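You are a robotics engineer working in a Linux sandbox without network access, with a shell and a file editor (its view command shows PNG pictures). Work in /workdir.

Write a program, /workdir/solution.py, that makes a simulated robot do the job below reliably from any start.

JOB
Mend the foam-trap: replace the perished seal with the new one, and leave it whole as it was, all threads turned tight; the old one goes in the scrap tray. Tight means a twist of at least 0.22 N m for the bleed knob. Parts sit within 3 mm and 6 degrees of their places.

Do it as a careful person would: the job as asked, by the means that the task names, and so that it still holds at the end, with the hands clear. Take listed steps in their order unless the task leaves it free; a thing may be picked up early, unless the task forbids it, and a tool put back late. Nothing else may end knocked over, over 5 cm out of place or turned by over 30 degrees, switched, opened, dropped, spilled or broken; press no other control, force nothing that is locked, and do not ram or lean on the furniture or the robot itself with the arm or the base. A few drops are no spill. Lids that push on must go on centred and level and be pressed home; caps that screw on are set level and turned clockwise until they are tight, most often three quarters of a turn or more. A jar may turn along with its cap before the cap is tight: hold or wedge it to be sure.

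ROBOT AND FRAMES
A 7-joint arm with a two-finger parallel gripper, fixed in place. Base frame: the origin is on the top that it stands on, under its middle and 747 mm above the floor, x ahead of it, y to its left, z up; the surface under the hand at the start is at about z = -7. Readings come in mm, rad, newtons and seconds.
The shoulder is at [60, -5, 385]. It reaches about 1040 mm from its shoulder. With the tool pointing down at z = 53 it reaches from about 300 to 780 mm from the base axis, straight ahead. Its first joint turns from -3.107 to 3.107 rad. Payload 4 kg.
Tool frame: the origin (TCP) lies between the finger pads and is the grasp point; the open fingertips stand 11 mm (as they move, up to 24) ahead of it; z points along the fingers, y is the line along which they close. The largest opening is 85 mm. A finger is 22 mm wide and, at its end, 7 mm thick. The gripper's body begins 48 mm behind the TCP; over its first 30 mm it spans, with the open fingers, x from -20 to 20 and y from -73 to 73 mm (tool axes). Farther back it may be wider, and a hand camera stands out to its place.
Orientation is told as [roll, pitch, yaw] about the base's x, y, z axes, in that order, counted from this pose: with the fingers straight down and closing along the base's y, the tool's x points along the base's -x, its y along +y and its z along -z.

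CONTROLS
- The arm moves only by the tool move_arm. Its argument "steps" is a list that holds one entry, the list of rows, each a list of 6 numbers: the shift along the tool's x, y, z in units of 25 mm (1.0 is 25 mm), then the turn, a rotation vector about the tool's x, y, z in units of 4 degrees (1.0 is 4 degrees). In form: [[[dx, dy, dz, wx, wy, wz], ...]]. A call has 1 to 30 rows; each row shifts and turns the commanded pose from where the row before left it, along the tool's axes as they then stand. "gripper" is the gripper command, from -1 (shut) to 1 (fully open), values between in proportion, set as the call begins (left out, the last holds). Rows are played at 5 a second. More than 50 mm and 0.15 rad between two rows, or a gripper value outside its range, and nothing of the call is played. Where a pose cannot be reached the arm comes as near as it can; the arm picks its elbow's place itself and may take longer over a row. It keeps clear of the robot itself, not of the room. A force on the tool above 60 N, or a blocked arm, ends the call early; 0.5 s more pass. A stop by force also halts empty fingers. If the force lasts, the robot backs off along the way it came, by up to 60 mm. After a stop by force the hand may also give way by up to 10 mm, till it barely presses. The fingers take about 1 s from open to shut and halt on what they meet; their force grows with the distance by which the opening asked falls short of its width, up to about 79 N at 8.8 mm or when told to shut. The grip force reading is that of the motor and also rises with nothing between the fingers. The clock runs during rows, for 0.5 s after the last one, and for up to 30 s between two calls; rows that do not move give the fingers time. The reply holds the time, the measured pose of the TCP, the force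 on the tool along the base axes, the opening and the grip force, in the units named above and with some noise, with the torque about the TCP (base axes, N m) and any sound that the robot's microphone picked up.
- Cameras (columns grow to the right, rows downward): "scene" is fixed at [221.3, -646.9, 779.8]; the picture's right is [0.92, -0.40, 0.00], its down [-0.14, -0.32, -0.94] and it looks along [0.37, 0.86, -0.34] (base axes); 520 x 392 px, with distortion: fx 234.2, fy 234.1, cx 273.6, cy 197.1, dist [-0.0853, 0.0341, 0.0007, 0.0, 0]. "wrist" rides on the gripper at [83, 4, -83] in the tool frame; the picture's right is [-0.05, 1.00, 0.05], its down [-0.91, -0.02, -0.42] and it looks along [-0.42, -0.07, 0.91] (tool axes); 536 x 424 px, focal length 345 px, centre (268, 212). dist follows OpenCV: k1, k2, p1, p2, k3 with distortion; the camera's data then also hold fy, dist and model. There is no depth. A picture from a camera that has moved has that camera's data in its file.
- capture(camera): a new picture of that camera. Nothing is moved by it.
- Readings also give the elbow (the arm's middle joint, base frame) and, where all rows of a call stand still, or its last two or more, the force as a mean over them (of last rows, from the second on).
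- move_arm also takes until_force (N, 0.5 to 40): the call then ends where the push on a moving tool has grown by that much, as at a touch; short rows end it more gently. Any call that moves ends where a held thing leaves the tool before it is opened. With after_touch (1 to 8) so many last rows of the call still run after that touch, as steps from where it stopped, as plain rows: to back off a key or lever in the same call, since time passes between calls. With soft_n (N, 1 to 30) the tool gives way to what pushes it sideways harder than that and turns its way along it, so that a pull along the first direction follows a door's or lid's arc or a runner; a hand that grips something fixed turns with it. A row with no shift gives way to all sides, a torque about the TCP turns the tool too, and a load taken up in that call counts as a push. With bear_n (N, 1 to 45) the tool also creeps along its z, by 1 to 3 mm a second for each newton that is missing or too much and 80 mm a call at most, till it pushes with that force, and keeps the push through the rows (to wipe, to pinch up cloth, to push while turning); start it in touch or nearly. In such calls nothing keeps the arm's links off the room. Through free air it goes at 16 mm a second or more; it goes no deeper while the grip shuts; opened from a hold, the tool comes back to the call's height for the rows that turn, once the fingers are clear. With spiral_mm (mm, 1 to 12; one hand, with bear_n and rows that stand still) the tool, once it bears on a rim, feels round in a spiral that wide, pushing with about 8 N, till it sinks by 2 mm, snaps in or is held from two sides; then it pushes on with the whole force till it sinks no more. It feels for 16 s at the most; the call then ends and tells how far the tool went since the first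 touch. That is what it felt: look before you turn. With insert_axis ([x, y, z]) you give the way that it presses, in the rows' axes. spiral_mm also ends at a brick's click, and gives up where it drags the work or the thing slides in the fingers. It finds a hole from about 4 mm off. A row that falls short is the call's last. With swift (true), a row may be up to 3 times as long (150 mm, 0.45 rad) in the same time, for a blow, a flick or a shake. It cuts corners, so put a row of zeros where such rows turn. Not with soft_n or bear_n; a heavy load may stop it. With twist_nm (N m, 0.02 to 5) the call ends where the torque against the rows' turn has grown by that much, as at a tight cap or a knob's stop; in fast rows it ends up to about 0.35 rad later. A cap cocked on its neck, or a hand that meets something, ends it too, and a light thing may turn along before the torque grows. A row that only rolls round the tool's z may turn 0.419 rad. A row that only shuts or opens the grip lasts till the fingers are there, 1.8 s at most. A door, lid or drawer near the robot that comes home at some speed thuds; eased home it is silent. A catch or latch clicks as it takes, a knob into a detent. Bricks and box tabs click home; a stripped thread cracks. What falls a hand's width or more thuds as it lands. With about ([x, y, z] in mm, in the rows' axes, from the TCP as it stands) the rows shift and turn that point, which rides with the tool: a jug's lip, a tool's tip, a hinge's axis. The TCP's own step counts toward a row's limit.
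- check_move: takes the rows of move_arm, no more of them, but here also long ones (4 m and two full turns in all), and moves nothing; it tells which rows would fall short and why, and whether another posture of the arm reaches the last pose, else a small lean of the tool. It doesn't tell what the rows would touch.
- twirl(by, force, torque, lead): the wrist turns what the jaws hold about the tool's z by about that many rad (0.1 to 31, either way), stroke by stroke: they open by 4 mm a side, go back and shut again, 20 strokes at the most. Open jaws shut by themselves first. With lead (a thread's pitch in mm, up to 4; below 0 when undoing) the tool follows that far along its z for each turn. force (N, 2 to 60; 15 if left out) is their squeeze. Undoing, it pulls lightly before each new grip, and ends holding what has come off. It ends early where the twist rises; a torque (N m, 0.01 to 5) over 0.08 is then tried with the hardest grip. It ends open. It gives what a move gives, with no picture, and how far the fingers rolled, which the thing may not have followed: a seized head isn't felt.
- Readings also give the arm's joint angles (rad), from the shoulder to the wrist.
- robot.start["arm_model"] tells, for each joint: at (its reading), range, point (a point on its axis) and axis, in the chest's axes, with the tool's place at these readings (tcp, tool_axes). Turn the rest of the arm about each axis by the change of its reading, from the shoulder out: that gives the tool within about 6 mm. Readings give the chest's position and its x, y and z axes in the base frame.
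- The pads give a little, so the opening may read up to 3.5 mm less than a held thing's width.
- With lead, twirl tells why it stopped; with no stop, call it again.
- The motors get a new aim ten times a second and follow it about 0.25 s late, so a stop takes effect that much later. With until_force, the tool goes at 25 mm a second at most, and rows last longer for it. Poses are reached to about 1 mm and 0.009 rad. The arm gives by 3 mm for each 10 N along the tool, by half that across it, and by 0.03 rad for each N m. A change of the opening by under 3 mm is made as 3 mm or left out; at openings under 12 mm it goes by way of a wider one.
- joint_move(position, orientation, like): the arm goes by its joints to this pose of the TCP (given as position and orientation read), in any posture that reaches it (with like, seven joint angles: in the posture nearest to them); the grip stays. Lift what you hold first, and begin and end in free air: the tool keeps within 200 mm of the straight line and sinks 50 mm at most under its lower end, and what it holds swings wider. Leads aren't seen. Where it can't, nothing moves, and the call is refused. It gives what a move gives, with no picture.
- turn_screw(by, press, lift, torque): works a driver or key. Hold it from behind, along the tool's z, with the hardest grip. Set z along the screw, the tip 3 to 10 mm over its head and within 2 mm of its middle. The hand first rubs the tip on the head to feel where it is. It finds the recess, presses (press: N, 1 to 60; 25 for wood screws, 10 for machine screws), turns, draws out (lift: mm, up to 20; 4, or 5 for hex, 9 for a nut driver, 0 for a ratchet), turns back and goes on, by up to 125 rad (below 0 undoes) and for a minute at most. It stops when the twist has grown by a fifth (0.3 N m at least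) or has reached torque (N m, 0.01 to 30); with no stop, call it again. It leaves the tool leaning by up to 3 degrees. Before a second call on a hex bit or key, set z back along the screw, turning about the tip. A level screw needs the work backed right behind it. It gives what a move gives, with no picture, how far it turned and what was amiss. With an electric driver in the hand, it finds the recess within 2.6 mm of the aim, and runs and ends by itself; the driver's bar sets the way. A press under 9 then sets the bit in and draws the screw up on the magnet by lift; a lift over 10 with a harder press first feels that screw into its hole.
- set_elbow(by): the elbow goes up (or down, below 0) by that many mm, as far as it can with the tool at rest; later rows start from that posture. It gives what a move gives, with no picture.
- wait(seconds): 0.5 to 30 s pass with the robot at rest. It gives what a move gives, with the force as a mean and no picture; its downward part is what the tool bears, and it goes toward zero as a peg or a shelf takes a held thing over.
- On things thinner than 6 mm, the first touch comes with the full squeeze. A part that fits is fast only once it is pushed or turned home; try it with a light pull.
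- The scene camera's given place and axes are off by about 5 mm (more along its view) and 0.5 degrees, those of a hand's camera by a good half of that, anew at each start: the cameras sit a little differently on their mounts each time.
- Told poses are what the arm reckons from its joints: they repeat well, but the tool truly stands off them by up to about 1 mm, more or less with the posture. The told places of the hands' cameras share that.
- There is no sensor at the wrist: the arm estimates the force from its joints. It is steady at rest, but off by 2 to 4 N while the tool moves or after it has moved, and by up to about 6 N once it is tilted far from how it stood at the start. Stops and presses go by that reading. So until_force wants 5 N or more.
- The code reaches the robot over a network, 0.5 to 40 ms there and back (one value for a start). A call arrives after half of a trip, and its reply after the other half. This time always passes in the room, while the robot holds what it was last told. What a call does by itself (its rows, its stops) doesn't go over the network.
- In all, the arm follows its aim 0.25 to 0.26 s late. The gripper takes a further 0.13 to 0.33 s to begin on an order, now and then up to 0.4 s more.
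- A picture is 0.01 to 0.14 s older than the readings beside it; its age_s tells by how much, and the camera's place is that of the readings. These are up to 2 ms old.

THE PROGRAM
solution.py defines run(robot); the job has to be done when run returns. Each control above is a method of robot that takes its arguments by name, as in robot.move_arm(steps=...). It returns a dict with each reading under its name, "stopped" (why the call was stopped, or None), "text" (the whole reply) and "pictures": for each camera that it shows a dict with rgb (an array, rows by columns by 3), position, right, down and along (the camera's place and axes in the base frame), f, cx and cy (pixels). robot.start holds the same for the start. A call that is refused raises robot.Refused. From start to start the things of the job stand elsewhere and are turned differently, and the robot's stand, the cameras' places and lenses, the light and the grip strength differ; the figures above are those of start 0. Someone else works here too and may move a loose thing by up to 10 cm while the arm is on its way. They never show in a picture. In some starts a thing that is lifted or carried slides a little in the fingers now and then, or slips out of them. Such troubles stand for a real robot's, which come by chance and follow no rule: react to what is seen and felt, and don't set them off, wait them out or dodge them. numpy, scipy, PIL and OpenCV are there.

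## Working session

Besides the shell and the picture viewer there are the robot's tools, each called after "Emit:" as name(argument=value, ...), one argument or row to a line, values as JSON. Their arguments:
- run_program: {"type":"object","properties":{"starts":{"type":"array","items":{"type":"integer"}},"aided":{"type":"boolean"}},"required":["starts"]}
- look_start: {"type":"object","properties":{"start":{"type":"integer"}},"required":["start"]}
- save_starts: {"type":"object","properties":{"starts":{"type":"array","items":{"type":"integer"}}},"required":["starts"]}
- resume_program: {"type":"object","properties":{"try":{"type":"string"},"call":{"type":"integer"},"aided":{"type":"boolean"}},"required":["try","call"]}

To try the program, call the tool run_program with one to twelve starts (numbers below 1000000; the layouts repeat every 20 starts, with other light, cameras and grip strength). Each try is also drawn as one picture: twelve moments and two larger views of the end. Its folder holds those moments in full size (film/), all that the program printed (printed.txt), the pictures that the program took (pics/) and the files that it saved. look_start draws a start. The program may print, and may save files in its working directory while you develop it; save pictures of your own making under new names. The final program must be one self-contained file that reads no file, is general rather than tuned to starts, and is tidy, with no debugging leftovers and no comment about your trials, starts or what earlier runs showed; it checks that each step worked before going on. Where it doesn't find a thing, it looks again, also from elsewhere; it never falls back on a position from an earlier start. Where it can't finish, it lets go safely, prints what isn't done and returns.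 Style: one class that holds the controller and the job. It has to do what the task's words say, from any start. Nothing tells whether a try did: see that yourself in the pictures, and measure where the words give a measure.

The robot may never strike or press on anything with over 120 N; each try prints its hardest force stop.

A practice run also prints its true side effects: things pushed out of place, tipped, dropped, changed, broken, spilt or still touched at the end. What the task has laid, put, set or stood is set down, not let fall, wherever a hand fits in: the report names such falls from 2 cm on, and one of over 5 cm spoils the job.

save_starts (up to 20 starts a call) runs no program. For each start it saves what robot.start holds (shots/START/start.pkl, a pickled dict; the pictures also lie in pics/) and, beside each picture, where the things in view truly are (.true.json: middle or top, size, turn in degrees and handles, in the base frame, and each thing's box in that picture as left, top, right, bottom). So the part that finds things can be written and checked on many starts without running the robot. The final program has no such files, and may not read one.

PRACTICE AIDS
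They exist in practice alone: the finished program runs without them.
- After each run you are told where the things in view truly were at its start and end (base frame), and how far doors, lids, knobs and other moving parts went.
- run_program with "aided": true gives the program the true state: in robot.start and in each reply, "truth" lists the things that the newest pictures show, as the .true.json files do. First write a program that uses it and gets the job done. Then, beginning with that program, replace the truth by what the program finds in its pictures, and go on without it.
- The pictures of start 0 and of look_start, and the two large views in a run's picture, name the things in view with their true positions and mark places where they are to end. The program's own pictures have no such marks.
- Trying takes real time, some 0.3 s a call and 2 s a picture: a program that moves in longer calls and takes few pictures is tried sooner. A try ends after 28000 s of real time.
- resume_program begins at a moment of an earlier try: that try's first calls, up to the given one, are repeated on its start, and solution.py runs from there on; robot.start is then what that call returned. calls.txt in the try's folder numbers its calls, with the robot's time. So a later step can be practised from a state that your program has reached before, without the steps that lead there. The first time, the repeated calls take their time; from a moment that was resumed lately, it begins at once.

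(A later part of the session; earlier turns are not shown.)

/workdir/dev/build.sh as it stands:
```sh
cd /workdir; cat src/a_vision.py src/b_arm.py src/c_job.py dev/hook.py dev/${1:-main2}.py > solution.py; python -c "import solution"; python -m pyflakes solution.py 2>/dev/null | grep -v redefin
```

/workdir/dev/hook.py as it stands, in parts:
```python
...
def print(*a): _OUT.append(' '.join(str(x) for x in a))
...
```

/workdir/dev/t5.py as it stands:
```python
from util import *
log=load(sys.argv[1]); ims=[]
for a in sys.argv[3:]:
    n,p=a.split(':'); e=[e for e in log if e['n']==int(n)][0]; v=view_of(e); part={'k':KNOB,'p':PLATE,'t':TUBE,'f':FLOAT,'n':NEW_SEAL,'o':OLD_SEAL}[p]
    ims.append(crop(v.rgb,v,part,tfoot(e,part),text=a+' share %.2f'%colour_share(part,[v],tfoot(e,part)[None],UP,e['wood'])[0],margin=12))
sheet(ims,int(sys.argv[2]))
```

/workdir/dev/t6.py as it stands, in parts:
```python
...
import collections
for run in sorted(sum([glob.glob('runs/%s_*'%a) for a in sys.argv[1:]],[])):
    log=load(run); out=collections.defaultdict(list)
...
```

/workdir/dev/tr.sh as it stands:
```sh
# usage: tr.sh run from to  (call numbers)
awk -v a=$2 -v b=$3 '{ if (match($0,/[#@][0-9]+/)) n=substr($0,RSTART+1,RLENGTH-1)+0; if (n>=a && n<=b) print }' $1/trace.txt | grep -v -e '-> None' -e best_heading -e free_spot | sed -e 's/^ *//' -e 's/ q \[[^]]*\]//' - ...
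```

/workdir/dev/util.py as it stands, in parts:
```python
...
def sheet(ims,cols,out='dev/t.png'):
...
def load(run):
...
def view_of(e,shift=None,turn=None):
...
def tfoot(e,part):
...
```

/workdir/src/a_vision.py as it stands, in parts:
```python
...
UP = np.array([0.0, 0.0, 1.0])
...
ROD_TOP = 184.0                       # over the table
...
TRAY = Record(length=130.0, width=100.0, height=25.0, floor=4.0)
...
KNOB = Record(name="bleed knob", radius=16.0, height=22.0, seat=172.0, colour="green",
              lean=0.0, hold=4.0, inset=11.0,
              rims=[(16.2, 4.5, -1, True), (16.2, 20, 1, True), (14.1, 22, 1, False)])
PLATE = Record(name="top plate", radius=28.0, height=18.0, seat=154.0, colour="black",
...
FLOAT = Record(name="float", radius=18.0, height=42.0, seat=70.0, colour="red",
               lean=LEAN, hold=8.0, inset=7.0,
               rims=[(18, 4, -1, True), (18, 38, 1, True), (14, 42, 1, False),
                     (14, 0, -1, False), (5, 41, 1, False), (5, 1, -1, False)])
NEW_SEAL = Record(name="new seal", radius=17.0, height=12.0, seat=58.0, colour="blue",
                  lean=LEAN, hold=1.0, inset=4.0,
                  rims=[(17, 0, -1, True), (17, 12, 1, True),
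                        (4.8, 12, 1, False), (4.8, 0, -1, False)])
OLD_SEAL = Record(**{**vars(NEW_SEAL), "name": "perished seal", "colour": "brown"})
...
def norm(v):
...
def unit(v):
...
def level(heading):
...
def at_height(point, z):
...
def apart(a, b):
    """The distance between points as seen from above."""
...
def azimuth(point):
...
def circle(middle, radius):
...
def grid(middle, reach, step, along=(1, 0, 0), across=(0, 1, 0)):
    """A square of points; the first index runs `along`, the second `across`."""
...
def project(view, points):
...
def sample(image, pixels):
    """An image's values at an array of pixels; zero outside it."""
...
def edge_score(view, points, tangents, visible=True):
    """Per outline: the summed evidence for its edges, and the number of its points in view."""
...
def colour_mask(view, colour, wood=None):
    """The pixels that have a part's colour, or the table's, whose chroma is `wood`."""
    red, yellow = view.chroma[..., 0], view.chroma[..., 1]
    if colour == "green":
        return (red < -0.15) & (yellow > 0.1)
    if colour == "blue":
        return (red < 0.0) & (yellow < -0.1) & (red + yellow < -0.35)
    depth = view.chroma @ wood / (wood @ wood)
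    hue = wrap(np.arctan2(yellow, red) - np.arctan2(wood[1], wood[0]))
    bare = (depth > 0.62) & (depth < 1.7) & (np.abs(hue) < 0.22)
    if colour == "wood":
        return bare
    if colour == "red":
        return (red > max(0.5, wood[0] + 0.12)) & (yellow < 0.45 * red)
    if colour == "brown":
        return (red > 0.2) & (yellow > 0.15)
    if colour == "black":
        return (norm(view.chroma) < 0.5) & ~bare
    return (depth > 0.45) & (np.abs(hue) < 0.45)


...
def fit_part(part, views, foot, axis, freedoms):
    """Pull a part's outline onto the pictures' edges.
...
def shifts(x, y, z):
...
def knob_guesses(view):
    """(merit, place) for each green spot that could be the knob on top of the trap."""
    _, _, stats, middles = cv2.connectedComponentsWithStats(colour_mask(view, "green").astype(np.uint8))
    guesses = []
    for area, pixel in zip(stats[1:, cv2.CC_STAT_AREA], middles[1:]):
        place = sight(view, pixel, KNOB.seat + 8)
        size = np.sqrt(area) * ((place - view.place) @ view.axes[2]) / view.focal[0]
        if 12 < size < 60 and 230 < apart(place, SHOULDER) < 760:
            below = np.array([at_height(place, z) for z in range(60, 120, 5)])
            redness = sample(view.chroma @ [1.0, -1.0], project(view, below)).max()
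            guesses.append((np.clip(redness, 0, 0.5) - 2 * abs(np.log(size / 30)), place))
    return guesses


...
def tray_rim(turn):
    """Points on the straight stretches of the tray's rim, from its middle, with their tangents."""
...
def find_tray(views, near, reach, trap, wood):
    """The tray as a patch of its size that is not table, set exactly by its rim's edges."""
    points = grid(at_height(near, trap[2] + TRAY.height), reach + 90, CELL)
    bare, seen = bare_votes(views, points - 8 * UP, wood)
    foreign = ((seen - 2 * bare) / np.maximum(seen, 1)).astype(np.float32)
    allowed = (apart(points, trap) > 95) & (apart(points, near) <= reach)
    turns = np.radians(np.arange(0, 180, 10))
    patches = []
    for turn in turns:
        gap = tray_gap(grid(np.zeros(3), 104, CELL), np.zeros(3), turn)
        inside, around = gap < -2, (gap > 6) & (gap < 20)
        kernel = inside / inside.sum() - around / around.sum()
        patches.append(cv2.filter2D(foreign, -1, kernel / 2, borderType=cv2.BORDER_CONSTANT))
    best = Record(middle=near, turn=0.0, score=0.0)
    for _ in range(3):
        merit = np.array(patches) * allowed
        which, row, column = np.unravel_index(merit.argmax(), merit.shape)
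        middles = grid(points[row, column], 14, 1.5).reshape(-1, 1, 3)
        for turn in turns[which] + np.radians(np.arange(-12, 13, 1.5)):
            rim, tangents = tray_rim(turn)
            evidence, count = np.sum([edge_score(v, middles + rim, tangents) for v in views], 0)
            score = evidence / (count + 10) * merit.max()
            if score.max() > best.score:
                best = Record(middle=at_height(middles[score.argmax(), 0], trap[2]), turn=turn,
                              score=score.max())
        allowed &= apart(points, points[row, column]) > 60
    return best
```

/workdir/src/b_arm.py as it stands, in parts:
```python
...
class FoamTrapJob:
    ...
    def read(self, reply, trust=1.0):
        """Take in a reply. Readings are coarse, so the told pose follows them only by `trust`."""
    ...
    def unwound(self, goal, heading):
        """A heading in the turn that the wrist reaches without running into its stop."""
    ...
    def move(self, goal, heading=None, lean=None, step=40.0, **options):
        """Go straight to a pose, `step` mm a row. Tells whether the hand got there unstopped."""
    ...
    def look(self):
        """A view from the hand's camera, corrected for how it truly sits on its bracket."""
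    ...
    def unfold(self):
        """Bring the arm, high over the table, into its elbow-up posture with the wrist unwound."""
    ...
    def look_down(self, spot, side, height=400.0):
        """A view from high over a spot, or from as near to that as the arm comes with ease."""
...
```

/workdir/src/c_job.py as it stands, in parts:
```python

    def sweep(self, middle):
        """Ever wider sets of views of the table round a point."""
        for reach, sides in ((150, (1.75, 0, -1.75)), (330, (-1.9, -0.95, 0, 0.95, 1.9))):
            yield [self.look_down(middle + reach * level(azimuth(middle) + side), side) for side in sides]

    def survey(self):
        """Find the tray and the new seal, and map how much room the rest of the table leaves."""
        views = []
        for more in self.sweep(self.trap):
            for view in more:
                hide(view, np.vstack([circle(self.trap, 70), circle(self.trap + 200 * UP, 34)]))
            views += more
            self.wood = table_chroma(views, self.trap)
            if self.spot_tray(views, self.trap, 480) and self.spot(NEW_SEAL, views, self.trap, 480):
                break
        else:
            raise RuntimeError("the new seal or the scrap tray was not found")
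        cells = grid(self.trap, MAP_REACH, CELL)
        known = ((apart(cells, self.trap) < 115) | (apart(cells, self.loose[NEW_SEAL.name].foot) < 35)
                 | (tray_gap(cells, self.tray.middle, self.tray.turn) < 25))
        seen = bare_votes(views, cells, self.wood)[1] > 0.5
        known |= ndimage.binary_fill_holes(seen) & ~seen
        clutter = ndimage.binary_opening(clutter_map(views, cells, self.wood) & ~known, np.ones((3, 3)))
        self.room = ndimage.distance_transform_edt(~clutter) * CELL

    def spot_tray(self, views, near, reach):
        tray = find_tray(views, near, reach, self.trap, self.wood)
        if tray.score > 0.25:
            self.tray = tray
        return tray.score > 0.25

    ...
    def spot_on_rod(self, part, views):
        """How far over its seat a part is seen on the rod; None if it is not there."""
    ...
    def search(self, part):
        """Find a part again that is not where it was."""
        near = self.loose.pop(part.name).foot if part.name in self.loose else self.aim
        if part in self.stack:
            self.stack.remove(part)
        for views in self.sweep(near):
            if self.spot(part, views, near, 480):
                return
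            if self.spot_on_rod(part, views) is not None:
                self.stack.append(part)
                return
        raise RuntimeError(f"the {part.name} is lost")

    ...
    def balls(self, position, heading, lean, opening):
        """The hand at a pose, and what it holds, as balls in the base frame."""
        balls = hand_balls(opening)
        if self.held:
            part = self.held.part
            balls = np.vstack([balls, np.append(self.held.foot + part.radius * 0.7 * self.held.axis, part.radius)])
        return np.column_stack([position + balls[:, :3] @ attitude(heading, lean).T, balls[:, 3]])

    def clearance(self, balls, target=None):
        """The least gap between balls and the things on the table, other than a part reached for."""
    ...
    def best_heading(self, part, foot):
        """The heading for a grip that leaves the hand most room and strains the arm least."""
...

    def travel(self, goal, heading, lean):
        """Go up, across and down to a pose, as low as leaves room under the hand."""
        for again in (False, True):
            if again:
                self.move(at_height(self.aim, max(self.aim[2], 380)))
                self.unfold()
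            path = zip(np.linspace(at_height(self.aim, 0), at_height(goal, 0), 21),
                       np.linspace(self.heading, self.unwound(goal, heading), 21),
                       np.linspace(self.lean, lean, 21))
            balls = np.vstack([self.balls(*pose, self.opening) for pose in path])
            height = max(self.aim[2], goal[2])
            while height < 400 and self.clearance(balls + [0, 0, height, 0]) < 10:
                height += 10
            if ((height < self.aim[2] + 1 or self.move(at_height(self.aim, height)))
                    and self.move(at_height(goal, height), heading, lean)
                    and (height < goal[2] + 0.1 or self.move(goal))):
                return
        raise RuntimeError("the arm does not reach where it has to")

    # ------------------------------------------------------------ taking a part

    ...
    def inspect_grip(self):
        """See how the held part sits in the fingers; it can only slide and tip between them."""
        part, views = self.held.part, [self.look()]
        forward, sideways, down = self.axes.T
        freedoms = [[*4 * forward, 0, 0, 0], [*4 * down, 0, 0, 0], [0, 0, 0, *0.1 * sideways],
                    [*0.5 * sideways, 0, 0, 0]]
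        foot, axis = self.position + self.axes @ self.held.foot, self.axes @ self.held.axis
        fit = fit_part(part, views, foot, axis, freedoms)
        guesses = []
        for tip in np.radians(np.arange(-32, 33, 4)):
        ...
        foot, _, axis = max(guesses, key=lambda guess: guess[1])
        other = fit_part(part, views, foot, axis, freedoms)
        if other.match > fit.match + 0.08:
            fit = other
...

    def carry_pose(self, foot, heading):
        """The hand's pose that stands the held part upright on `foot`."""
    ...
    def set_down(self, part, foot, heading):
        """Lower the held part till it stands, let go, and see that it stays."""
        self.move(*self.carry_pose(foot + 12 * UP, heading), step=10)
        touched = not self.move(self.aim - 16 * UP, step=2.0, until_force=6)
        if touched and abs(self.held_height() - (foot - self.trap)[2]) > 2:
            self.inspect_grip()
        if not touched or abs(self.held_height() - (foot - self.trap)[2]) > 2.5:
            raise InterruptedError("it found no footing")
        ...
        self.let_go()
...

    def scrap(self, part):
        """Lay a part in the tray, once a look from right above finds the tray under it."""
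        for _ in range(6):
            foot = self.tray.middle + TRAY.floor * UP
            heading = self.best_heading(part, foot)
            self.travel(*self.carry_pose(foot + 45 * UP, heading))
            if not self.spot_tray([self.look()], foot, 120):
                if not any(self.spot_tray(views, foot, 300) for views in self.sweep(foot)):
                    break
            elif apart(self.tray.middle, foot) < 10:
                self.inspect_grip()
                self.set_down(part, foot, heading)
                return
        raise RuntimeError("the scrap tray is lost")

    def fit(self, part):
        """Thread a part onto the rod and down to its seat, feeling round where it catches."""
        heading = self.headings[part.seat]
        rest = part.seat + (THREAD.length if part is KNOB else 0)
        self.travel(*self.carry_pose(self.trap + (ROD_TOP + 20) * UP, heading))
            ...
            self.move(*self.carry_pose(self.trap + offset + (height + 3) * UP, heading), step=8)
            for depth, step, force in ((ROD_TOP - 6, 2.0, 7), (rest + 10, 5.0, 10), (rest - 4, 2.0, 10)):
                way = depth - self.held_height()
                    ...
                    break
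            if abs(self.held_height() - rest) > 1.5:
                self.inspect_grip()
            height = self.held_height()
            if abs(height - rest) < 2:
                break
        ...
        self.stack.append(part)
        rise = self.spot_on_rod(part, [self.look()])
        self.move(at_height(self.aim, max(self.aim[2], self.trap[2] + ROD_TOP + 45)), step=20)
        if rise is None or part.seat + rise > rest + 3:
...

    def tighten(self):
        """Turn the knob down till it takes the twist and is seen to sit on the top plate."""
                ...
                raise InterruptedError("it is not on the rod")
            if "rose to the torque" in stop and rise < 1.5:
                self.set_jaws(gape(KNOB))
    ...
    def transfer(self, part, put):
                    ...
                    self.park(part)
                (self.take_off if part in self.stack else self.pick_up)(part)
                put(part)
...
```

```bash
cd /workdir; grep -n -B1 '^The' runs/012_start24/trace.txt | cut -c1-150; sh dev/tr.sh runs/012_start24 47 56; N=$(grep -B1 'left the fingers' runs/012_start24/trace.txt | grep -o '#[0-9]*' | tr -d '#'); sh dev/tr.sh runs/012_start24 $((N-6)) $((N+9)); grep -n 'sound\|thud' runs/012_start24/trace.txt | cut -c1-400| head -5
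```

```text
109-    #54 move_arm 297.6 [285.8, -402.3, 27.0] F [-0.5, 0.9, 5.1] Mz 0.26 w 32.0 74.5 q [-1.173, 0.962, -0.168, 1.822, 0.391, 0.368, -0.346]  
110:The bleed knob: it found no footing; trying again.
--
121-    #60 move_arm 308.3 [285.5, -402.7, 27.0] F [-1.8, 2.2, 4.5] Mz 0.17 w 32.0 74.5 q [-1.171, 0.96, -0.164, 1.831, 0.4, 0.353, -0.363]  
122:The bleed knob: it found no footing; trying again.
--
353-    #210 move_arm 575.9 [370.5, -644.1, 400.6] F [-2.3, 1.9, -0.8] Mz -0.13 w 27.9 0.1 q [-1.138, 0.731, 0.25, 0.927, -0.515, 1.15, 0.819] STOP st
354:The perished seal: it left the fingers; trying again.
#47 twirl 284.1 [136.0,-310.6,211.5] F [0.8,1.1,-1.5] w 32.0 74.1 STOP it has come off its thread and is still held EX {'fingers rolled': -13.439,'strokes': 5}
@ HELD {part=bleed knob foot=[ 0.19 -0. 27.58] axis=[-0.01 0. -1. ]} lean -0.4 base [ 136.04 -310.53 183.92] TRUE [ 135. -311. 177.] tilt 0
#48 285.1 [135.8,-310.5,231.5] F [-1.3,0.6,-0.4] w 32.0 74.6 
#49 288.8 [210.3,-355.8,231.2] F [-0.4,0.9,-0.7] w 32.0 74.8 
#50 292.6 [284.5,-400.9,230.6] F [-2.4,0.7,-1.8] w 32.0 74.9 
#51 294.1 [284.3,-399.9,60.3] F [-1.2,2.5,-0.3] w 32.0 74.3 
@52 fit_part (bleed knob) -> {foot=[ 282.9 -397.33 30.58] axis=[ 0.02 -0.03 1. ] match=0.71} TRUE [ 285. -400. 33.] tilt 0
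@52 fit_part (bleed knob) -> {foot=[ 282.81 -397.17 30.45] axis=[ 0.02 -0.03 1. ] match=0.72} TRUE [ 285. -400. 33.] tilt 0
@ HELD {part=bleed knob foot=[-2.72 -0. 29.74] axis=[ 0.03 0. -1. ]} lean 1.5 base [ 282.89 -397.33 30.58] TRUE [ 285. -400. 33.] tilt 0
#53 295.5 [285.9,-402.7,41.1] F [-1.5,3.2,1.2] w 32.0 74.4 
#54 297.6 [285.8,-402.3,27.0] F [-0.5,0.9,5.1] w 32.0 74.5 
The bleed knob: it found no footing; trying again.
#55 302.4 [285.2,-400.3,230.7] F [-0.3,0.6,-1.7] w 32.0 74.9 
#56 303.1 [284.6,-401.7,230.9] F [-0.1,1.8,-1.6] w 32.0 75.1 
#204 568.4 [-114.6,-528.5,399.4] F [0.6,1.8,-0.7] w 33.1 41.3 
#206 571.2 [15.4,-689.9,399.8] F [-1.3,2.5,-0.9] w 33.1 41.2 
#208 574.0 [268.0,-736.5,399.7] F [-1.5,2.1,0.5] w 33.1 41.5 
#210 575.9 [370.5,-644.1,400.6] F [-2.3,1.9,-0.8] w 27.9 0.1 STOP row 6: the held thing left the tool; the commanded pose is now the measured one EX {'heard': 'thud,thud'}
The perished seal: it left the fingers; trying again.
#211 577.2 [370.5,-644.4,400.4] F [-0.2,1.1,-1.1] w 56.0 0.1 EX {'heard': 'thud,thud,thud'}
#212 580.3 [413.2,-453.8,400.4] F [-1.9,2.6,-3.0] w 56.0 0.1 
#214 584.4 [390.6,-685.7,399.0] F [0.3,-0.8,-0.3] w 56.0 0.1 
#216 588.4 [195.0,-559.2,399.8] F [-0.3,4.0,-2.5] w 56.0 0.2 
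@217 likeliest (perished seal) -> ([ 390.5 -386.6 -1.17],0.32) TRUE [ 268. -736. 378.] tilt 5
@217 fit_part (perished seal) -> {foot=[ 389.51 -387.54 -1.18] match=0.77} TRUE [ 268. -736. 378.] tilt 5
@217 spot (perished seal,480) -> True TRUE [ 268. -736. 378.] tilt 5
#218 593.2 [195.2,-559.2,399.8] F [-0.2,3.8,-2.4] w 56.0 0.0 
#219 596.9 [293.4,-471.7,400.3] F [-2.1,1.8,0.8] w 56.0 0.0 
353:    #210 move_arm 575.9 [370.5, -644.1, 400.6] F [-2.3, 1.9, -0.8] Mz -0.13 w 27.9 0.1 q [-1.138, 0.731, 0.25, 0.927, -0.515, 1.15, 0.819] STOP stopped in row 6: the held thing left the tool; the commanded pose is now the measured one EX {'heard': 'thud, thud'}
355:    #211 move_arm 577.2 [370.5, -644.4, 400.4] F [-0.2, 1.1, -1.1] Mz -0.14 w 56.0 0.1 q [-1.138, 0.731, 0.25, 0.925, -0.515, 1.152, 0.817]  EX {'heard': 'thud, thud, thud'}
```

View /workdir/runs/012_start24/film.png

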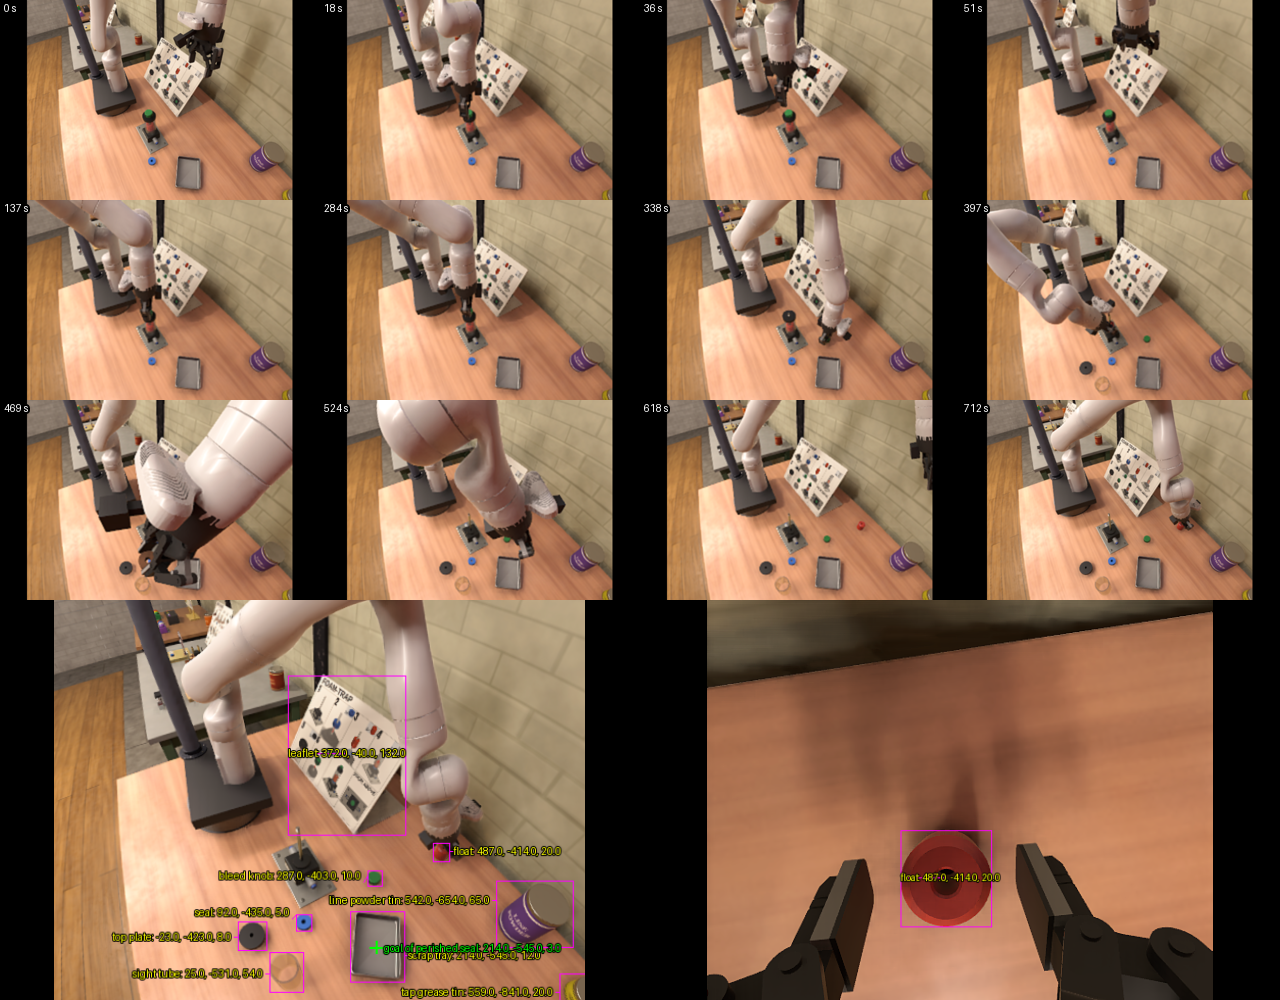

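```bash
cd /workdir; sh dev/tr.sh runs/012_start24 120 206 | grep -e find_tray -e HELD; cat > dev/moves.py <<'E'
from util import *
for run in sys.argv[2:]:
  log=pickle.load(open(f'{run}/log.pkl','rb')); last={}
  for e in log:
    for n,t in e['truth'].items():
        if n not in sys.argv[1].split(','): continue
        c=np.array(t.get('centre',t.get('top')))
        if n in last and norm(c-last[n])>1.5: print(e['n'],n,c,t.get('tilt'),'tool',((c-e['position'])@e['axes']).round(1),e['ctx'][-1:])
        last[n]=c
E
python dev/moves.py "float,perished seal" runs/012_start24; sh dev/tr.sh runs/012_start24 218 226
```

```text
@ HELD {part=float foot=[-7.6 0. 31.71] axis=[ 0.48 0. -0.88]} lean 28.7 base [ 395.26 -390.54 36.56] TRUE [ 396. -391. 36.] tilt 0
@ HELD {part=perished seal foot=[-8.34 -0. 25.96] axis=[ 0.47 -0. -0.88]} lean 28.0 base [ 135.78 -310.55 57.07] TRUE [ 135. -311. 57.] tilt 0
@136 find_tray (120) -> {middle=[ 216.47 -541.58 -1.17] turn=0.91 score=0.16} 
@143 find_tray (300) -> {middle=[ 213.47 -545.08 -1.17] turn=1.02 score=0.26} 
@146 find_tray (120) -> {middle=[ 215.97 -543.58 -1.17] turn=0.91 score=0.15} 
@153 find_tray (300) -> {middle=[ 213.47 -545.58 -1.17] turn=1.02 score=0.26} 
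@156 find_tray (120) -> {middle=[ 217.47 -543.58 -1.17] turn=0.91 score=0.16} 
@163 find_tray (300) -> {middle=[ 214.47 -544.58 -1.17] turn=1.02 score=0.26} 
@166 find_tray (120) -> {middle=[ 214.47 -542.58 -1.17] turn=0.91 score=0.15} 
@173 find_tray (300) -> {middle=[ 214.47 -545.08 -1.17] turn=1.02 score=0.26} 
@176 find_tray (120) -> {middle=[ 214.47 -543.58 -1.17] turn=0.91 score=0.15} 
@183 find_tray (300) -> {middle=[ 215.97 -542.58 -1.17] turn=1.02 score=0.24} 
@193 find_tray (300) -> {middle=[ 214.47 -545.58 -1.17] turn=1.02 score=0.50} 
@196 find_tray (120) -> {middle=[ 218.47 -543.58 -1.17] turn=0.91 score=0.14} 
@203 find_tray (300) -> {middle=[ 214.47 -546.08 -1.17] turn=1.02 score=0.17} 
122 float [ 396. -391.   57.] 0 tool [ 2.4  0.8 13.9] ['inspect_grip:']
127 float [ 395. -392.   20.] 0 tool [-24.6   0.8  62.6] ['set_down:float']
136 perished seal [ 216. -544.   55.] 0 tool [-4.9  0.2 19.9] ['scrap:perished seal']
139 perished seal [ 353. -473.  380.] 0 tool [-5.  0. 20.] ['scrap:perished seal']
141 perished seal [ 258. -692.  380.] 1 tool [-5.9  0.2 19.8] ['scrap:perished seal']
143 perished seal [  62. -558.  380.] 0 tool [-6.2  0.3 19.9] ['scrap:perished seal']
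146 perished seal [ 214. -545.   54.] 0 tool [-5.6  0.4 20.2] ['scrap:perished seal']
149 perished seal [ 351. -476.  380.] 0 tool [-5.6 -0.7 19.4] ['scrap:perished seal']
151 perished seal [ 255. -694.  380.] 0 tool [-5.7 -0.3 19.3] ['scrap:perished seal']
153 perished seal [  61. -558.  380.] 0 tool [-6.   0.3 20.1] ['scrap:perished seal']
156 perished seal [ 213. -546.   55.] 0 tool [-5.3  0.2 19.8] ['scrap:perished seal']
159 perished seal [ 351. -477.  380.] 0 tool [-6.   0.  19.3] ['scrap:perished seal']
161 perished seal [ 255. -695.  380.] 1 tool [-5.   0.2 19.8] ['scrap:perished seal']
163 perished seal [  59. -560.  380.] 0 tool [-5.4  0.2 20. ] ['scrap:perished seal']
166 perished seal [ 214. -544.   55.] 0 tool [-5.3  0.3 20.4] ['scrap:perished seal']
169 perished seal [ 352. -476.  380.] 0 tool [-5.8  0.1 19.4] ['scrap:perished seal']
171 perished seal [ 257. -693.  380.] 0 tool [-5.5 -0.5 19.7] ['scrap:perished seal']
173 perished seal [  60. -558.  380.] 0 tool [-5.7  0.3 20.3] ['scrap:perished seal']
176 perished seal [ 213. -545.   55.] 0 tool [-5.5  0.5 19.5] ['scrap:perished seal']
179 perished seal [ 352. -477.  382.] 1 tool [-5.3  0.1 17.9] ['scrap:perished seal']
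181 perished seal [ 257. -693.  381.] 1 tool [-5.8 -0.4 18.7] ['scrap:perished seal']
183 perished seal [  62. -559.  381.] 1 tool [-5.9 -0.3 18.7] ['scrap:perished seal']
185 perished seal [-118. -526.  382.] 1 tool [-6.  -0.6 18. ] ['scrap:perished seal']
187 perished seal [  15. -690.  383.] 3 tool [-7.7  0.  16.1] ['scrap:perished seal']
189 perished seal [ 268. -737.  383.] 3 tool [-6.9  0.1 15.6] ['scrap:perished seal']
191 perished seal [ 461. -563.  384.] 2 tool [-6.5 -0.2 15.5] ['scrap:perished seal']
193 perished seal [ 487. -356.  383.] 2 tool [-6.8  0.3 16.1] ['scrap:perished seal']
196 perished seal [ 212. -545.   57.] 3 tool [-6.7  0.  16.5] ['scrap:perished seal']
199 perished seal [ 349. -480.  385.] 5 tool [-7.5 -0.  13.4] ['scrap:perished seal']
201 perished seal [ 255. -690.  383.] 5 tool [-7.   0.1 13.6] ['scrap:perished seal']
203 perished seal [  65. -560.  383.] 4 tool [-7.1  0.3 14.1] ['scrap:perished seal']
205 perished seal [-114. -529.  384.] 4 tool [-7.9 -0.1 13.3] ['scrap:perished seal']
207 perished seal [  16. -690.  384.] 5 tool [-7.8 -0.4 13.7] ['scrap:perished seal']
209 perished seal [ 268. -736.  384.] 5 tool [-7.8 -0.2 13.6] ['scrap:perished seal']
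222 float [ 446. -404.   20.] 0 tool [20.8 43.2 55.1] ['pick_up:perished seal']
227 float [ 487. -414.   20.] 0 tool [32.2  7.5 61. ] ['pick_up:perished seal']
#218 593.2 [195.2,-559.2,399.8] F [-0.2,3.8,-2.4] w 56.0 0.0 
#219 596.9 [293.4,-471.7,400.3] F [-2.1,1.8,0.8] w 56.0 0.0 
#220 600.5 [384.5,-390.1,400.2] F [-1.4,1.1,-1.3] w 56.0 0.1 
#221 602.8 [385.8,-389.5,58.7] F [-2.6,1.3,-1.5] w 56.0 0.1 
@222 likeliest (perished seal) -> ([ 435.11 -405.54 -1.17],0.17) TRUE [ 268. -736. 378.] tilt 5
@222 fit_part (perished seal) -> {foot=[ 435.03 -405.83 -1.14] match=0.41} TRUE [ 268. -736. 378.] tilt 5
@222 spot (perished seal,120) -> True TRUE [ 268. -736. 378.] tilt 5
#223 604.0 [385.7,-389.4,58.7] F [-2.6,0.9,-0.8] w 56.0 0.0 
#224 604.7 [385.4,-389.4,79.2] F [-0.6,0.2,-0.4] w 56.0 0.1 
#225 606.2 [430.6,-405.1,78.9] F [-1.0,1.6,-0.8] w 56.0 0.2 
#226 607.0 [430.1,-405.2,58.7] F [-1.1,0.5,-1.1] w 56.0 0.1 
```

```bash
cd /workdir; sh dev/tr.sh runs/012_start21 100 400 | grep -e find_tray; N=$(grep -B1 -m1 'not seen on its' runs/012_start21/trace.txt | grep -o '#[0-9]*' | tr -d '#'); sh dev/tr.sh runs/012_start21 $((N-18)) $((N+8))
```

```text
@136 find_tray (120) -> {middle=[537.51 473.47 -4.24] turn=0.17 score=0.40} 
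#143 406.7 [533.7,467.2,60.1] F [0.7,-0.4,-1.1] w 56.2 0.0 
#144 408.4 [394.4,545.9,60.3] F [-0.6,-0.2,-0.1] w 56.2 0.0 
#145 409.1 [394.1,546.1,55.7] F [-0.4,0.3,-0.4] w 56.2 0.1 
@146 likeliest (new seal) -> ([391.08 551.54 -4.24],0.56) TRUE [390. 554. -4.] tilt 0
@146 fit_part (new seal) -> {foot=[390.45 552.61 -4.17] match=0.50} TRUE [390. 554. -4.] tilt 0
@146 spot (new seal,120) -> True TRUE [390. 554. -4.] tilt 0
#147 410.0 [393.8,548.5,44.0] F [0.3,-0.7,-0.3] w 56.2 0.0 
#148 411.5 [393.5,548.5,22.6] F [-0.5,0.7,0.1] w 56.2 0.0 
#149 413.3 [394.0,548.2,22.9] F [-0.5,0.7,0.2] w 33.1 25.6 
@ HELD {part=new seal foot=[-8.02 0. 26.09] axis=[ 0.47 -0. -0.88]} lean 28.1 base [390.74 552.4 -3.88] TRUE [390. 554. -4.] tilt 0
#150 414.2 [393.7,547.9,53.1] F [0.3,-0.1,-0.8] w 33.1 25.3 
#151 415.8 [393.3,548.0,226.7] F [0.4,-0.3,-1.2] w 33.1 25.4 
#152 417.5 [301.3,364.8,226.1] F [0.3,0.8,0.7] w 33.1 25.0 
@153 fit_part (new seal) -> {foot=[296.81 368.02 198.65] axis=[-0. -0. 1.] match=0.64} TRUE [297. 369. 199.] tilt 0
@153 fit_part (new seal) -> {foot=[296.86 368. 198.48] axis=[-0. -0. 1.] match=0.63} TRUE [297. 369. 199.] tilt 0
@ HELD {part=new seal foot=[-7.98 0. 26.84] axis=[ 0.47 0. -0.88]} lean 27.8 base [296.63 367.72 198.65] TRUE [297. 369. 199.] tilt 0
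#154 418.7 [301.7,365.7,210.7] F [-0.2,0.3,-0.2] w 33.1 25.2 
#155 420.2 [302.4,365.0,201.4] F [-0.6,0.8,0.0] w 33.1 25.2 
#156 425.3 [301.5,365.4,91.9] F [0.0,-0.3,0.3] w 33.1 25.3 
#157 427.4 [302.1,365.4,80.8] F [0.5,-0.7,8.0] w 33.1 25.8 
#158 429.2 [302.1,365.3,80.7] F [0.9,0.7,0.5] w 56.6 0.1 
#159 430.3 [302.5,365.0,110.4] F [0.5,-0.2,-0.1] w 56.6 0.1 
@160 likeliest (new seal,0.00) -> ([297.51 367.97 53.76],0.35) TRUE [297. 369. 54.] tilt 0
@160 fit_part (new seal) -> {foot=[297.18 368.28 57.84] match=0.55} TRUE [297. 369. 54.] tilt 0
@160 spot_on_rod (new seal) -> 4.08 TRUE [297. 369. 54.] tilt 0
#161 432.1 [301.7,365.6,222.9] F [-0.3,-0.4,-1.3] w 56.6 0.0 
The new seal: it is not seen on its seat; trying again.
#162 432.8 [301.6,365.7,222.5] F [-0.2,-0.5,-1.3] w 56.6 0.0 
#163 434.1 [301.0,366.3,318.9] F [0.5,-0.8,-0.5] w 56.6 0.1 
#164 436.3 [164.5,424.1,398.7] F [-0.7,0.0,-0.2] w 56.6 0.0 
#166 441.3 [384.4,491.8,398.4] F [0.2,1.0,-0.8] w 56.6 0.0 
#168 445.5 [410.4,261.4,399.3] F [-1.5,1.1,0.4] w 56.6 0.1 
@169 likeliest (new seal) -> ([-150.5 410.35 -4.24],0.17) TRUE [297. 369. 54.] tilt 0
@169 fit_part (new seal) -> {foot=[-152.24 410.25 -4.24] match=0.22} TRUE [297. 369. 54.] tilt 0
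@169 spot (new seal,480) -> False TRUE [297. 369. 54.] tilt 0
@169 likeliest (new seal,0.00) -> ([297.51 367.97 59.76],0.42) TRUE [297. 369. 54.] tilt 0
@169 fit_part (new seal) -> {foot=[297.48 367.95 59.83] match=0.49} TRUE [297. 369. 54.] tilt 0
@169 spot_on_rod (new seal) -> 6.07 TRUE [297. 369. 54.] tilt 0
```

```bash
cd /workdir; cat > dev/t7.py <<'E'
from util import *
runs=sorted(sum([glob.glob('runs/%s_*'%a) for a in sys.argv[1:]],[]))
ims=[]; ang=np.linspace(0,2*np.pi,48,endpoint=False); sp=np.array([level(a) for a in ang]); tg=np.cross(UP,sp)
E=[(e,view_of(e)) for r in runs for e in load(r) if e['cam']=='wrist' and e['trap'] is not None and norm(e['shift'])>0 and e['position'][2]<260]
for p in (KNOB,NEW_SEAL,OLD_SEAL,FLOAT):
    rs=np.arange(0,22,0.2); hs=np.arange(-4,46,0.4); acc=np.zeros((2,len(hs),len(rs))); n=0
    for e,v in E:
        if p.name not in ' '.join(e['ctx']) or p.name.replace('new ','') not in e['truth']: continue
        f=tfoot(e,p)
        if norm(f-v.place)>220: continue
        ray=unit(f-v.place); a=unit(np.cross(ray,UP+[.1,0,0])); b=np.cross(ray,a)
        f=fit_part(p,[v],f,UP,[[*a,0,0,0],[*b,0,0,0]]).foot
        pts=f+hs[:,None,None,None]*UP+rs[None,:,None,None]*sp
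        near=sp@unit(at_height(v.place-f,0))>0.3
        for i,vis in enumerate((near,~near)):
            s,c=edge_score(v,pts,tg,vis); acc[i]+=s/(c+1)
        n+=1
    print(p.name,n)
    im=np.dstack([acc[1],(acc[0]+acc[1])/2,acc[0]])/max(n,1)
    im=cv2.resize((np.clip(im[::-1]*1.4,0,1)**2*255).astype(np.uint8),None,fx=3,fy=6,interpolation=cv2.INTER_NEAREST)
    for r,h,*_ in p.rims: cv2.circle(im,(int(r/0.2*3+1),int((hs[-1]-h)/0.4*6+3)),5,(0,255,0),1)
    ims.append(im)
sheet(ims,4,'dev/t2.png')
E
python dev/t7.py 011 012; python dev/t5.py runs/012_start21 4 146:n 153:n 160:n 165:n; cp dev/t.png dev/t3.png; python - <<'E'
import sys; sys.path.insert(0,'dev')
from util import *
log=load('runs/012_start24'); ims=[]
for n in (136,139,199):
    e=[e for e in log if e['n']==n][0]; v=view_of(e); im=v.rgb[...,::-1].copy(); m=colour_mask(v,'wood',e['wood']); 
    im[::4,::4][m[::4,::4]]=(255,0,0); ims.append(im)
a=np.hstack(ims)[:,:1600]; cv2.imwrite('dev/t.png',np.vstack([a,cv2.imread('dev/t3.png')]))
E
```

```text
bleed knob 25
new seal 34
perished seal 9
float 4
```

View /workdir/dev/t.png

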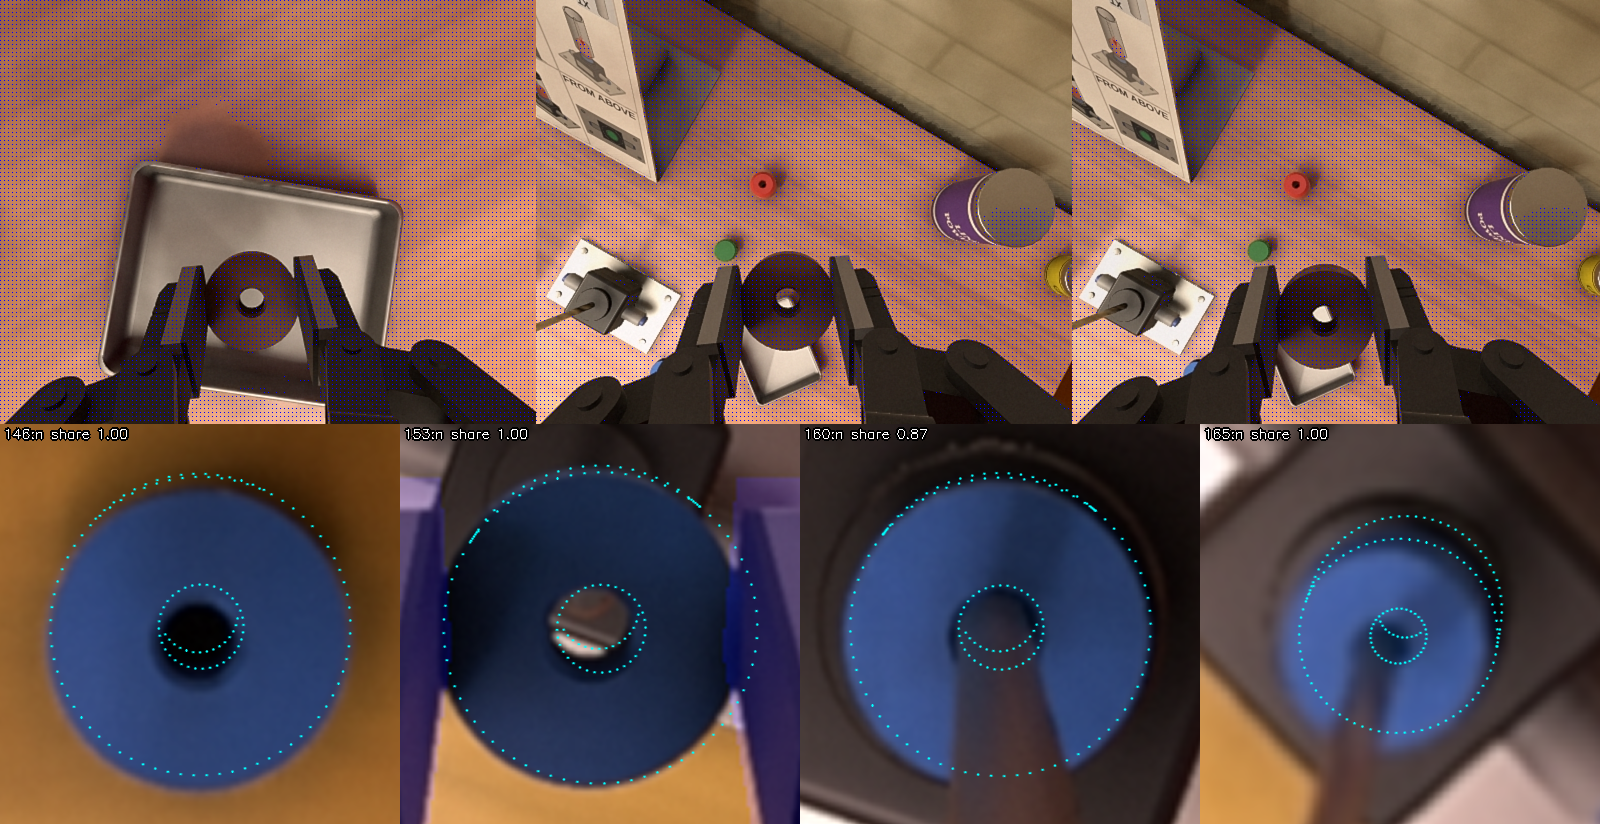

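View /workdir/dev/t2.png

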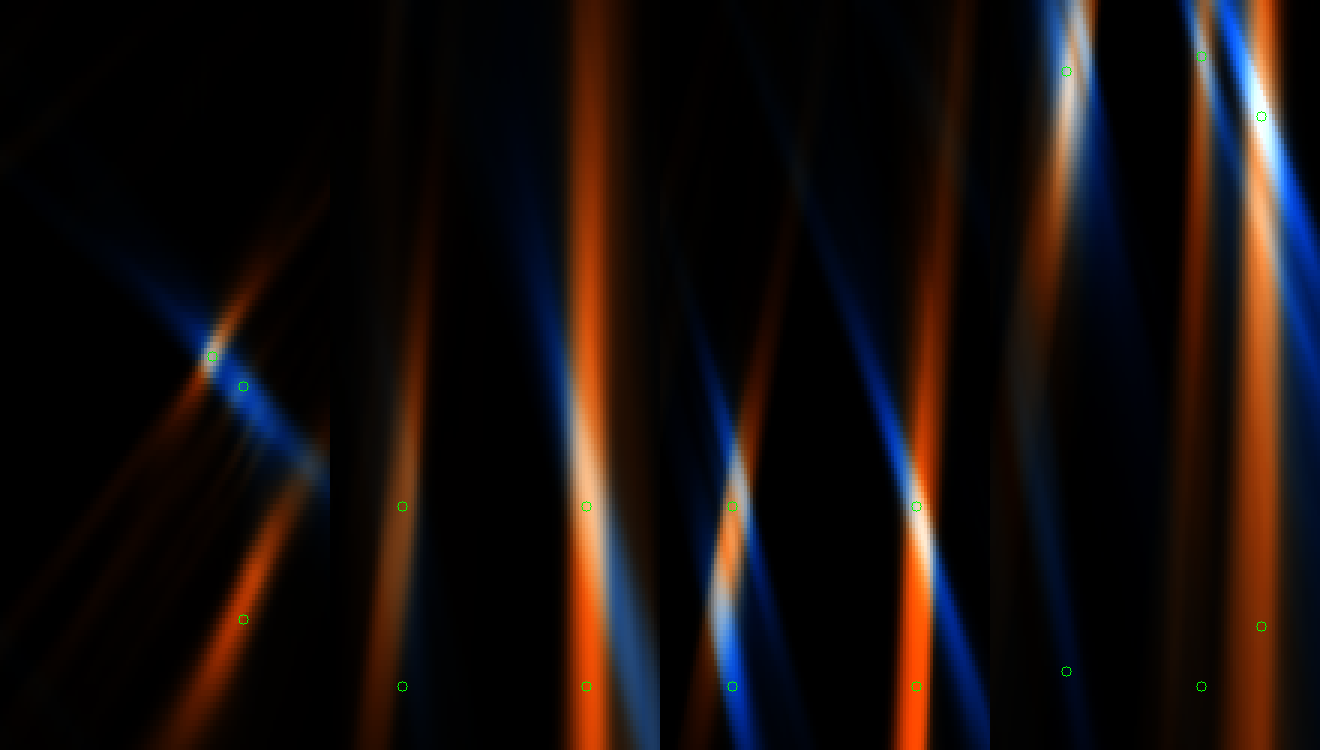

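```bash
cd /workdir; python - <<'E'
v=open('src/a_vision.py').read()
v=v.replace("(16.2, 4.5, -1, True), (16.2, 20, 1, True)","(16, 5, -1, True), (16, 19.7, 1, True)")
v=v.replace("(4.8, 12, 1, False), (4.8, 0, -1, False)","(5.1, 12, 1, False), (5.1, 0, -1, False)").replace("(5, 41, 1, False), (5, 1, -1, False)","(5.3, 42, 1, False), (5.3, 0, -1, False)")
a=v.index("    best = Record(middle=near")
v=v[:a]+'''    merit = np.max(patches, 0)
    best = Record(middle=near, turn=0.0, score=0.0)
    for _ in range(3):
        peak = np.unravel_index((merit * allowed).argmax(), merit.shape)
        middles = grid(points[peak], 15, 1.5).reshape(-1, 1, 3)
        for turn in np.radians(np.arange(0, 180, 2)):
            rim, tangents = tray_rim(turn)
            evidence, count = np.sum([edge_score(v, middles + rim, tangents) for v in views], 0)
            score = evidence / (count + 10) * min(2 * merit[peak], 1.0)
            if score.max() > best.score:
                best = Record(middle=at_height(middles[score.argmax(), 0], trap[2]), turn=turn,
                              score=score.max())
        allowed &= apart(points, points[peak]) > 40
    return best
'''
v=v.replace('''    turns = np.radians(np.arange(0, 180, 10))
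    patches = []
    for turn in turns:''','''    patches = []
    for turn in np.radians(np.arange(0, 180, 10)):''')
open('src/a_vision.py','w').write(v)
E
cat > dev/t8.py <<'E'
from util import *
import collections
for run,sets in (('runs/012_start24',[[136],[196],[139,141,143],[199,201,203],[29,31,33],[57],[71],[127],[37]]),('runs/012_start21',[[136],[29,31,33],[146],[153],[160]])):
  log=load(run)
  for ns in sets:
    es=[e for e in log if e['n'] in ns]
    if not es: continue
    vs=[view_of(e) for e in es]; e=es[0]; tt=e['truth']['scrap tray']; tc=np.array(tt.get('centre',tt.get('top')))
    t0=time.time(); t=find_tray(vs,e['position'],120 if len(ns)==1 else 480,e['trap'],e['wood'])
    print(ns,(t.middle-tc)[:2],'%.1f'%((np.degrees(t.turn)-tt['yaw']+45)%90-45),'%.2f %.1fs'%(t.score,time.time()-t0))
  out=collections.defaultdict(list)
  for e in log:
        v=view_of(e)
        for k,p in (('f',FLOAT),('o',OLD_SEAL)):
            if p.name not in e['truth'] or e['trap'] is None or apart(tfoot(e,p),e['trap'])<10: continue
            px=project(v,circle(tfoot(e,p)+p.height*UP,p.radius*0.65)); ok=sample(v.open,px)>0.9
            if ok.sum()>=7: out[k].append(np.median(sample(np.dstack([v.chroma,v.light/np.median(v.light)]),px)[ok],0))
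  print(run[5:],' '.join('%s %s..%s'%(k,np.percentile(x,8,0),np.percentile(x,92,0)) for k,x in out.items()))
E
python dev/t8.py
```

```text
[136] [1.2 0.2] -1.0 0.57 0.6s
[196] [1.2 1.1] -1.0 0.55 0.6s
[139, 141, 143] [-0.7 -0.8] -1.0 0.42 1.9s
[199, 201, 203] [146.7 432.2] -9.0 0.23 1.9s
[29, 31, 33] [1.8 1.5] 1.0 0.66 1.9s
[127] [202.5 106.3] 25.0 0.02 0.6s
[37] [-88.3 346.1] 33.0 0.25 0.6s
012_start24 f [0.91 0.14 0.78]..[1.01 0.19 0.98] o [0.43 0.3  0.59]..[0.47 0.35 0.75]
[136] [ 1.5 -2.5] -1.0 0.59 0.7s
[29, 31, 33] [-1.1 -1.2] -1.0 0.65 1.9s
[146] [-25.9  60.6] 3.0 0.04 0.7s
[153] [-314.2 -169.2] 29.0 0.04 0.7s
[160] [-144.5  -98. ] -43.0 0.05 0.7s
012_start21 f [ 0.81 -0.07  0.99]..[ 1.16 -0.01  1.09] o [0.46 0.41 0.65]..[0.5  0.47 0.88]
```

```bash
cd /workdir; python - <<'E'
def sub(s,a,b):
    assert s.count(a)==1,(s.count(a),a); return s.replace(a,b)
def between(s,a,b,new):
    i=s.index(a); j=s.index(b,i); return s[:i]+new+s[j:]
v=open('src/a_vision.py').read()
v=sub(v,"(yellow < 0.45 * red)","(yellow < 0.42 * red)")
v=sub(v,"return (red > 0.2) & (yellow > 0.15)","return (red > 0.15) & (yellow > 0.35 * red)")
open('src/a_vision.py','w').write(v)
s=open('src/c_job.py').read()
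s=between(s,"    def sweep","    def survey",'''    def sweep(self, middle, reach):
        """Two sets of views of the table round a point, the second from farther out."""
        for out, sides in ((reach, (1.75, 0, -1.75)), (reach + 200, (-2.2, -1.1, 0, 1.1, 2.2))):
            yield [self.look_down(middle + out * level(azimuth(middle) + side), side) for side in sides]

''')
s=sub(s,"self.sweep(self.trap)","self.sweep(self.trap, 150)")
s=sub(s,"self.sweep(near)","self.sweep(near, 40)")
s=s.replace("tray.score > 0.25","tray.score > 0.33")
s=between(s,"    def travel","    # ------------------------------------------------------------ taking",'''    def route(self, goal, heading, lean):
        """The corners of a path over what is in the way; a held part takes the shortest, lowest."""
        places = np.linspace(at_height(self.aim, 0), at_height(goal, 0), 25)
        poses = list(zip(places, np.linspace(self.heading, self.unwound(goal, heading), 25),
                         np.linspace(self.lean, lean, 25)))
        heights = np.linspace(self.aim[2], goal[2], 25)
        for index, pose in enumerate(poses):
            balls = self.balls(*pose, self.opening)
            while heights[index] < 400 and self.clearance(balls + [0, 0, heights[index], 0]) < 12:
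                heights[index] += 5
        if not self.held:
            heights[:] = heights.max()
        corners = [0]
        while corners[-1] < 24:
            ahead = np.arange(corners[-1] + 1, 25)
            slopes = (heights[ahead] - heights[corners[-1]] - 2) / (ahead - corners[-1])
            corners.append(ahead[slopes.argmax()])
        path = [(at_height(places[i], heights[i]), *poses[i][1:]) for i in corners]
        return path[int(heights[0] == self.aim[2]):] + [(goal, heading, lean)] * int(heights[-1] > goal[2])

    def travel(self, goal, heading, lean):
        """Go to a pose clear of everything; if the arm falls short, unfold it and go again."""
        if not all(self.move(*corner) for corner in self.route(goal, heading, lean)):
            self.move(at_height(self.aim, max(self.aim[2], 380)))
            self.unfold()
            if not all(self.move(*corner) for corner in self.route(goal, heading, lean)):
                raise RuntimeError("the arm does not reach where it has to")

''')
s=sub(s,'''            part = self.held.part
            balls = np.vstack([balls, np.append(self.held.foot + part.radius * 0.7 * self.held.axis, part.radius)])
''','''            radius = self.held.part.radius
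            balls = np.vstack([balls, np.append(self.held.foot + radius * self.held.axis, radius)])
''')
s=between(s,"        freedoms = [[*4 * forward","        guesses = []",'''        freedoms = np.array([[*forward, 0, 0, 0], [*down, 0, 0, 0], [*sideways / 2, 0, 0, 0],
                             [0, 0, 0, *sideways / 50]])
        foot, axis = self.position + self.axes @ self.held.foot, self.axes @ self.held.axis
        fit = fit_part(part, views, foot, axis, 0.3 * freedoms)
''')
s=sub(s,"other = fit_part(part, views, foot, axis, freedoms)","other = fit_part(part, views, foot, axis, 4 * freedoms)")
s=sub(s,"self.aim - 16 * UP","self.aim - 20 * UP")
s=sub(s,"(foot - self.trap)[2]) > 2:","(foot - self.trap)[2]) > 3:")
s=sub(s,"(foot - self.trap)[2]) > 2.5:","(foot - self.trap)[2]) > 4:")
s=between(s,"    def scrap","    def fit",'''    def scrap(self, part):
        """Lay a part in the tray, once a look from right above finds the tray under it."""
        for _ in range(4):
            foot = self.tray.middle + TRAY.floor * UP
            heading = self.best_heading(part, foot)
            for above in (45, 150):
                self.travel(*self.carry_pose(foot + above * UP, heading))
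                if self.spot_tray([self.look()], foot, 130):
                    break
            else:
                break
            if apart(self.tray.middle, foot) < 10:
                self.inspect_grip()
                self.set_down(part, foot, heading)
                return
        self.tray.score = 0.0
        raise InterruptedError("the scrap tray is not where it was")

''')
s=sub(s,'''                (self.take_off if''','''                if not (self.tray.score or any(self.spot_tray(views, self.tray.middle, 300)
                                               for views in self.sweep(self.tray.middle, 40))):
                    raise RuntimeError("the scrap tray is lost")
                (self.take_off if''')
s=sub(s,"- rest) > 1.5:","- rest) > 2:")
s=sub(s,"abs(height - rest) < 2:","abs(height - rest) < 2.6:")
s=sub(s,"(rest - 4, 2.0, 10)","(rest - 7, 2.0, 9)")
s=between(s,"        rise = self.spot_on_rod(part, [self.look()])\n        self.move(at_height","    def tighten",'''        seen = fit_part(part, [self.look()], self.trap + rest * UP, UP, shifts(1.5, 1.5, 0.3))
        self.move(at_height(self.aim, max(self.aim[2], self.trap[2] + ROD_TOP + 45)), step=20)
        if seen.match < 0.3:
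            raise InterruptedError("it is not seen on its seat")

''')
s=sub(s,"and rise < 1.5:","and rise < 2.5:")
open('src/c_job.py','w').write(s)
E
sh dev/build.sh; cat > dev/ed.py <<'E'
def sub(s,a,b):
    assert s.count(a)==1,(s.count(a),a); return s.replace(a,b)
def between(s,a,b,new):
    i=s.index(a); j=s.index(b,i); return s[:i]+new+s[j:]
E
```

```text
(no output)
```

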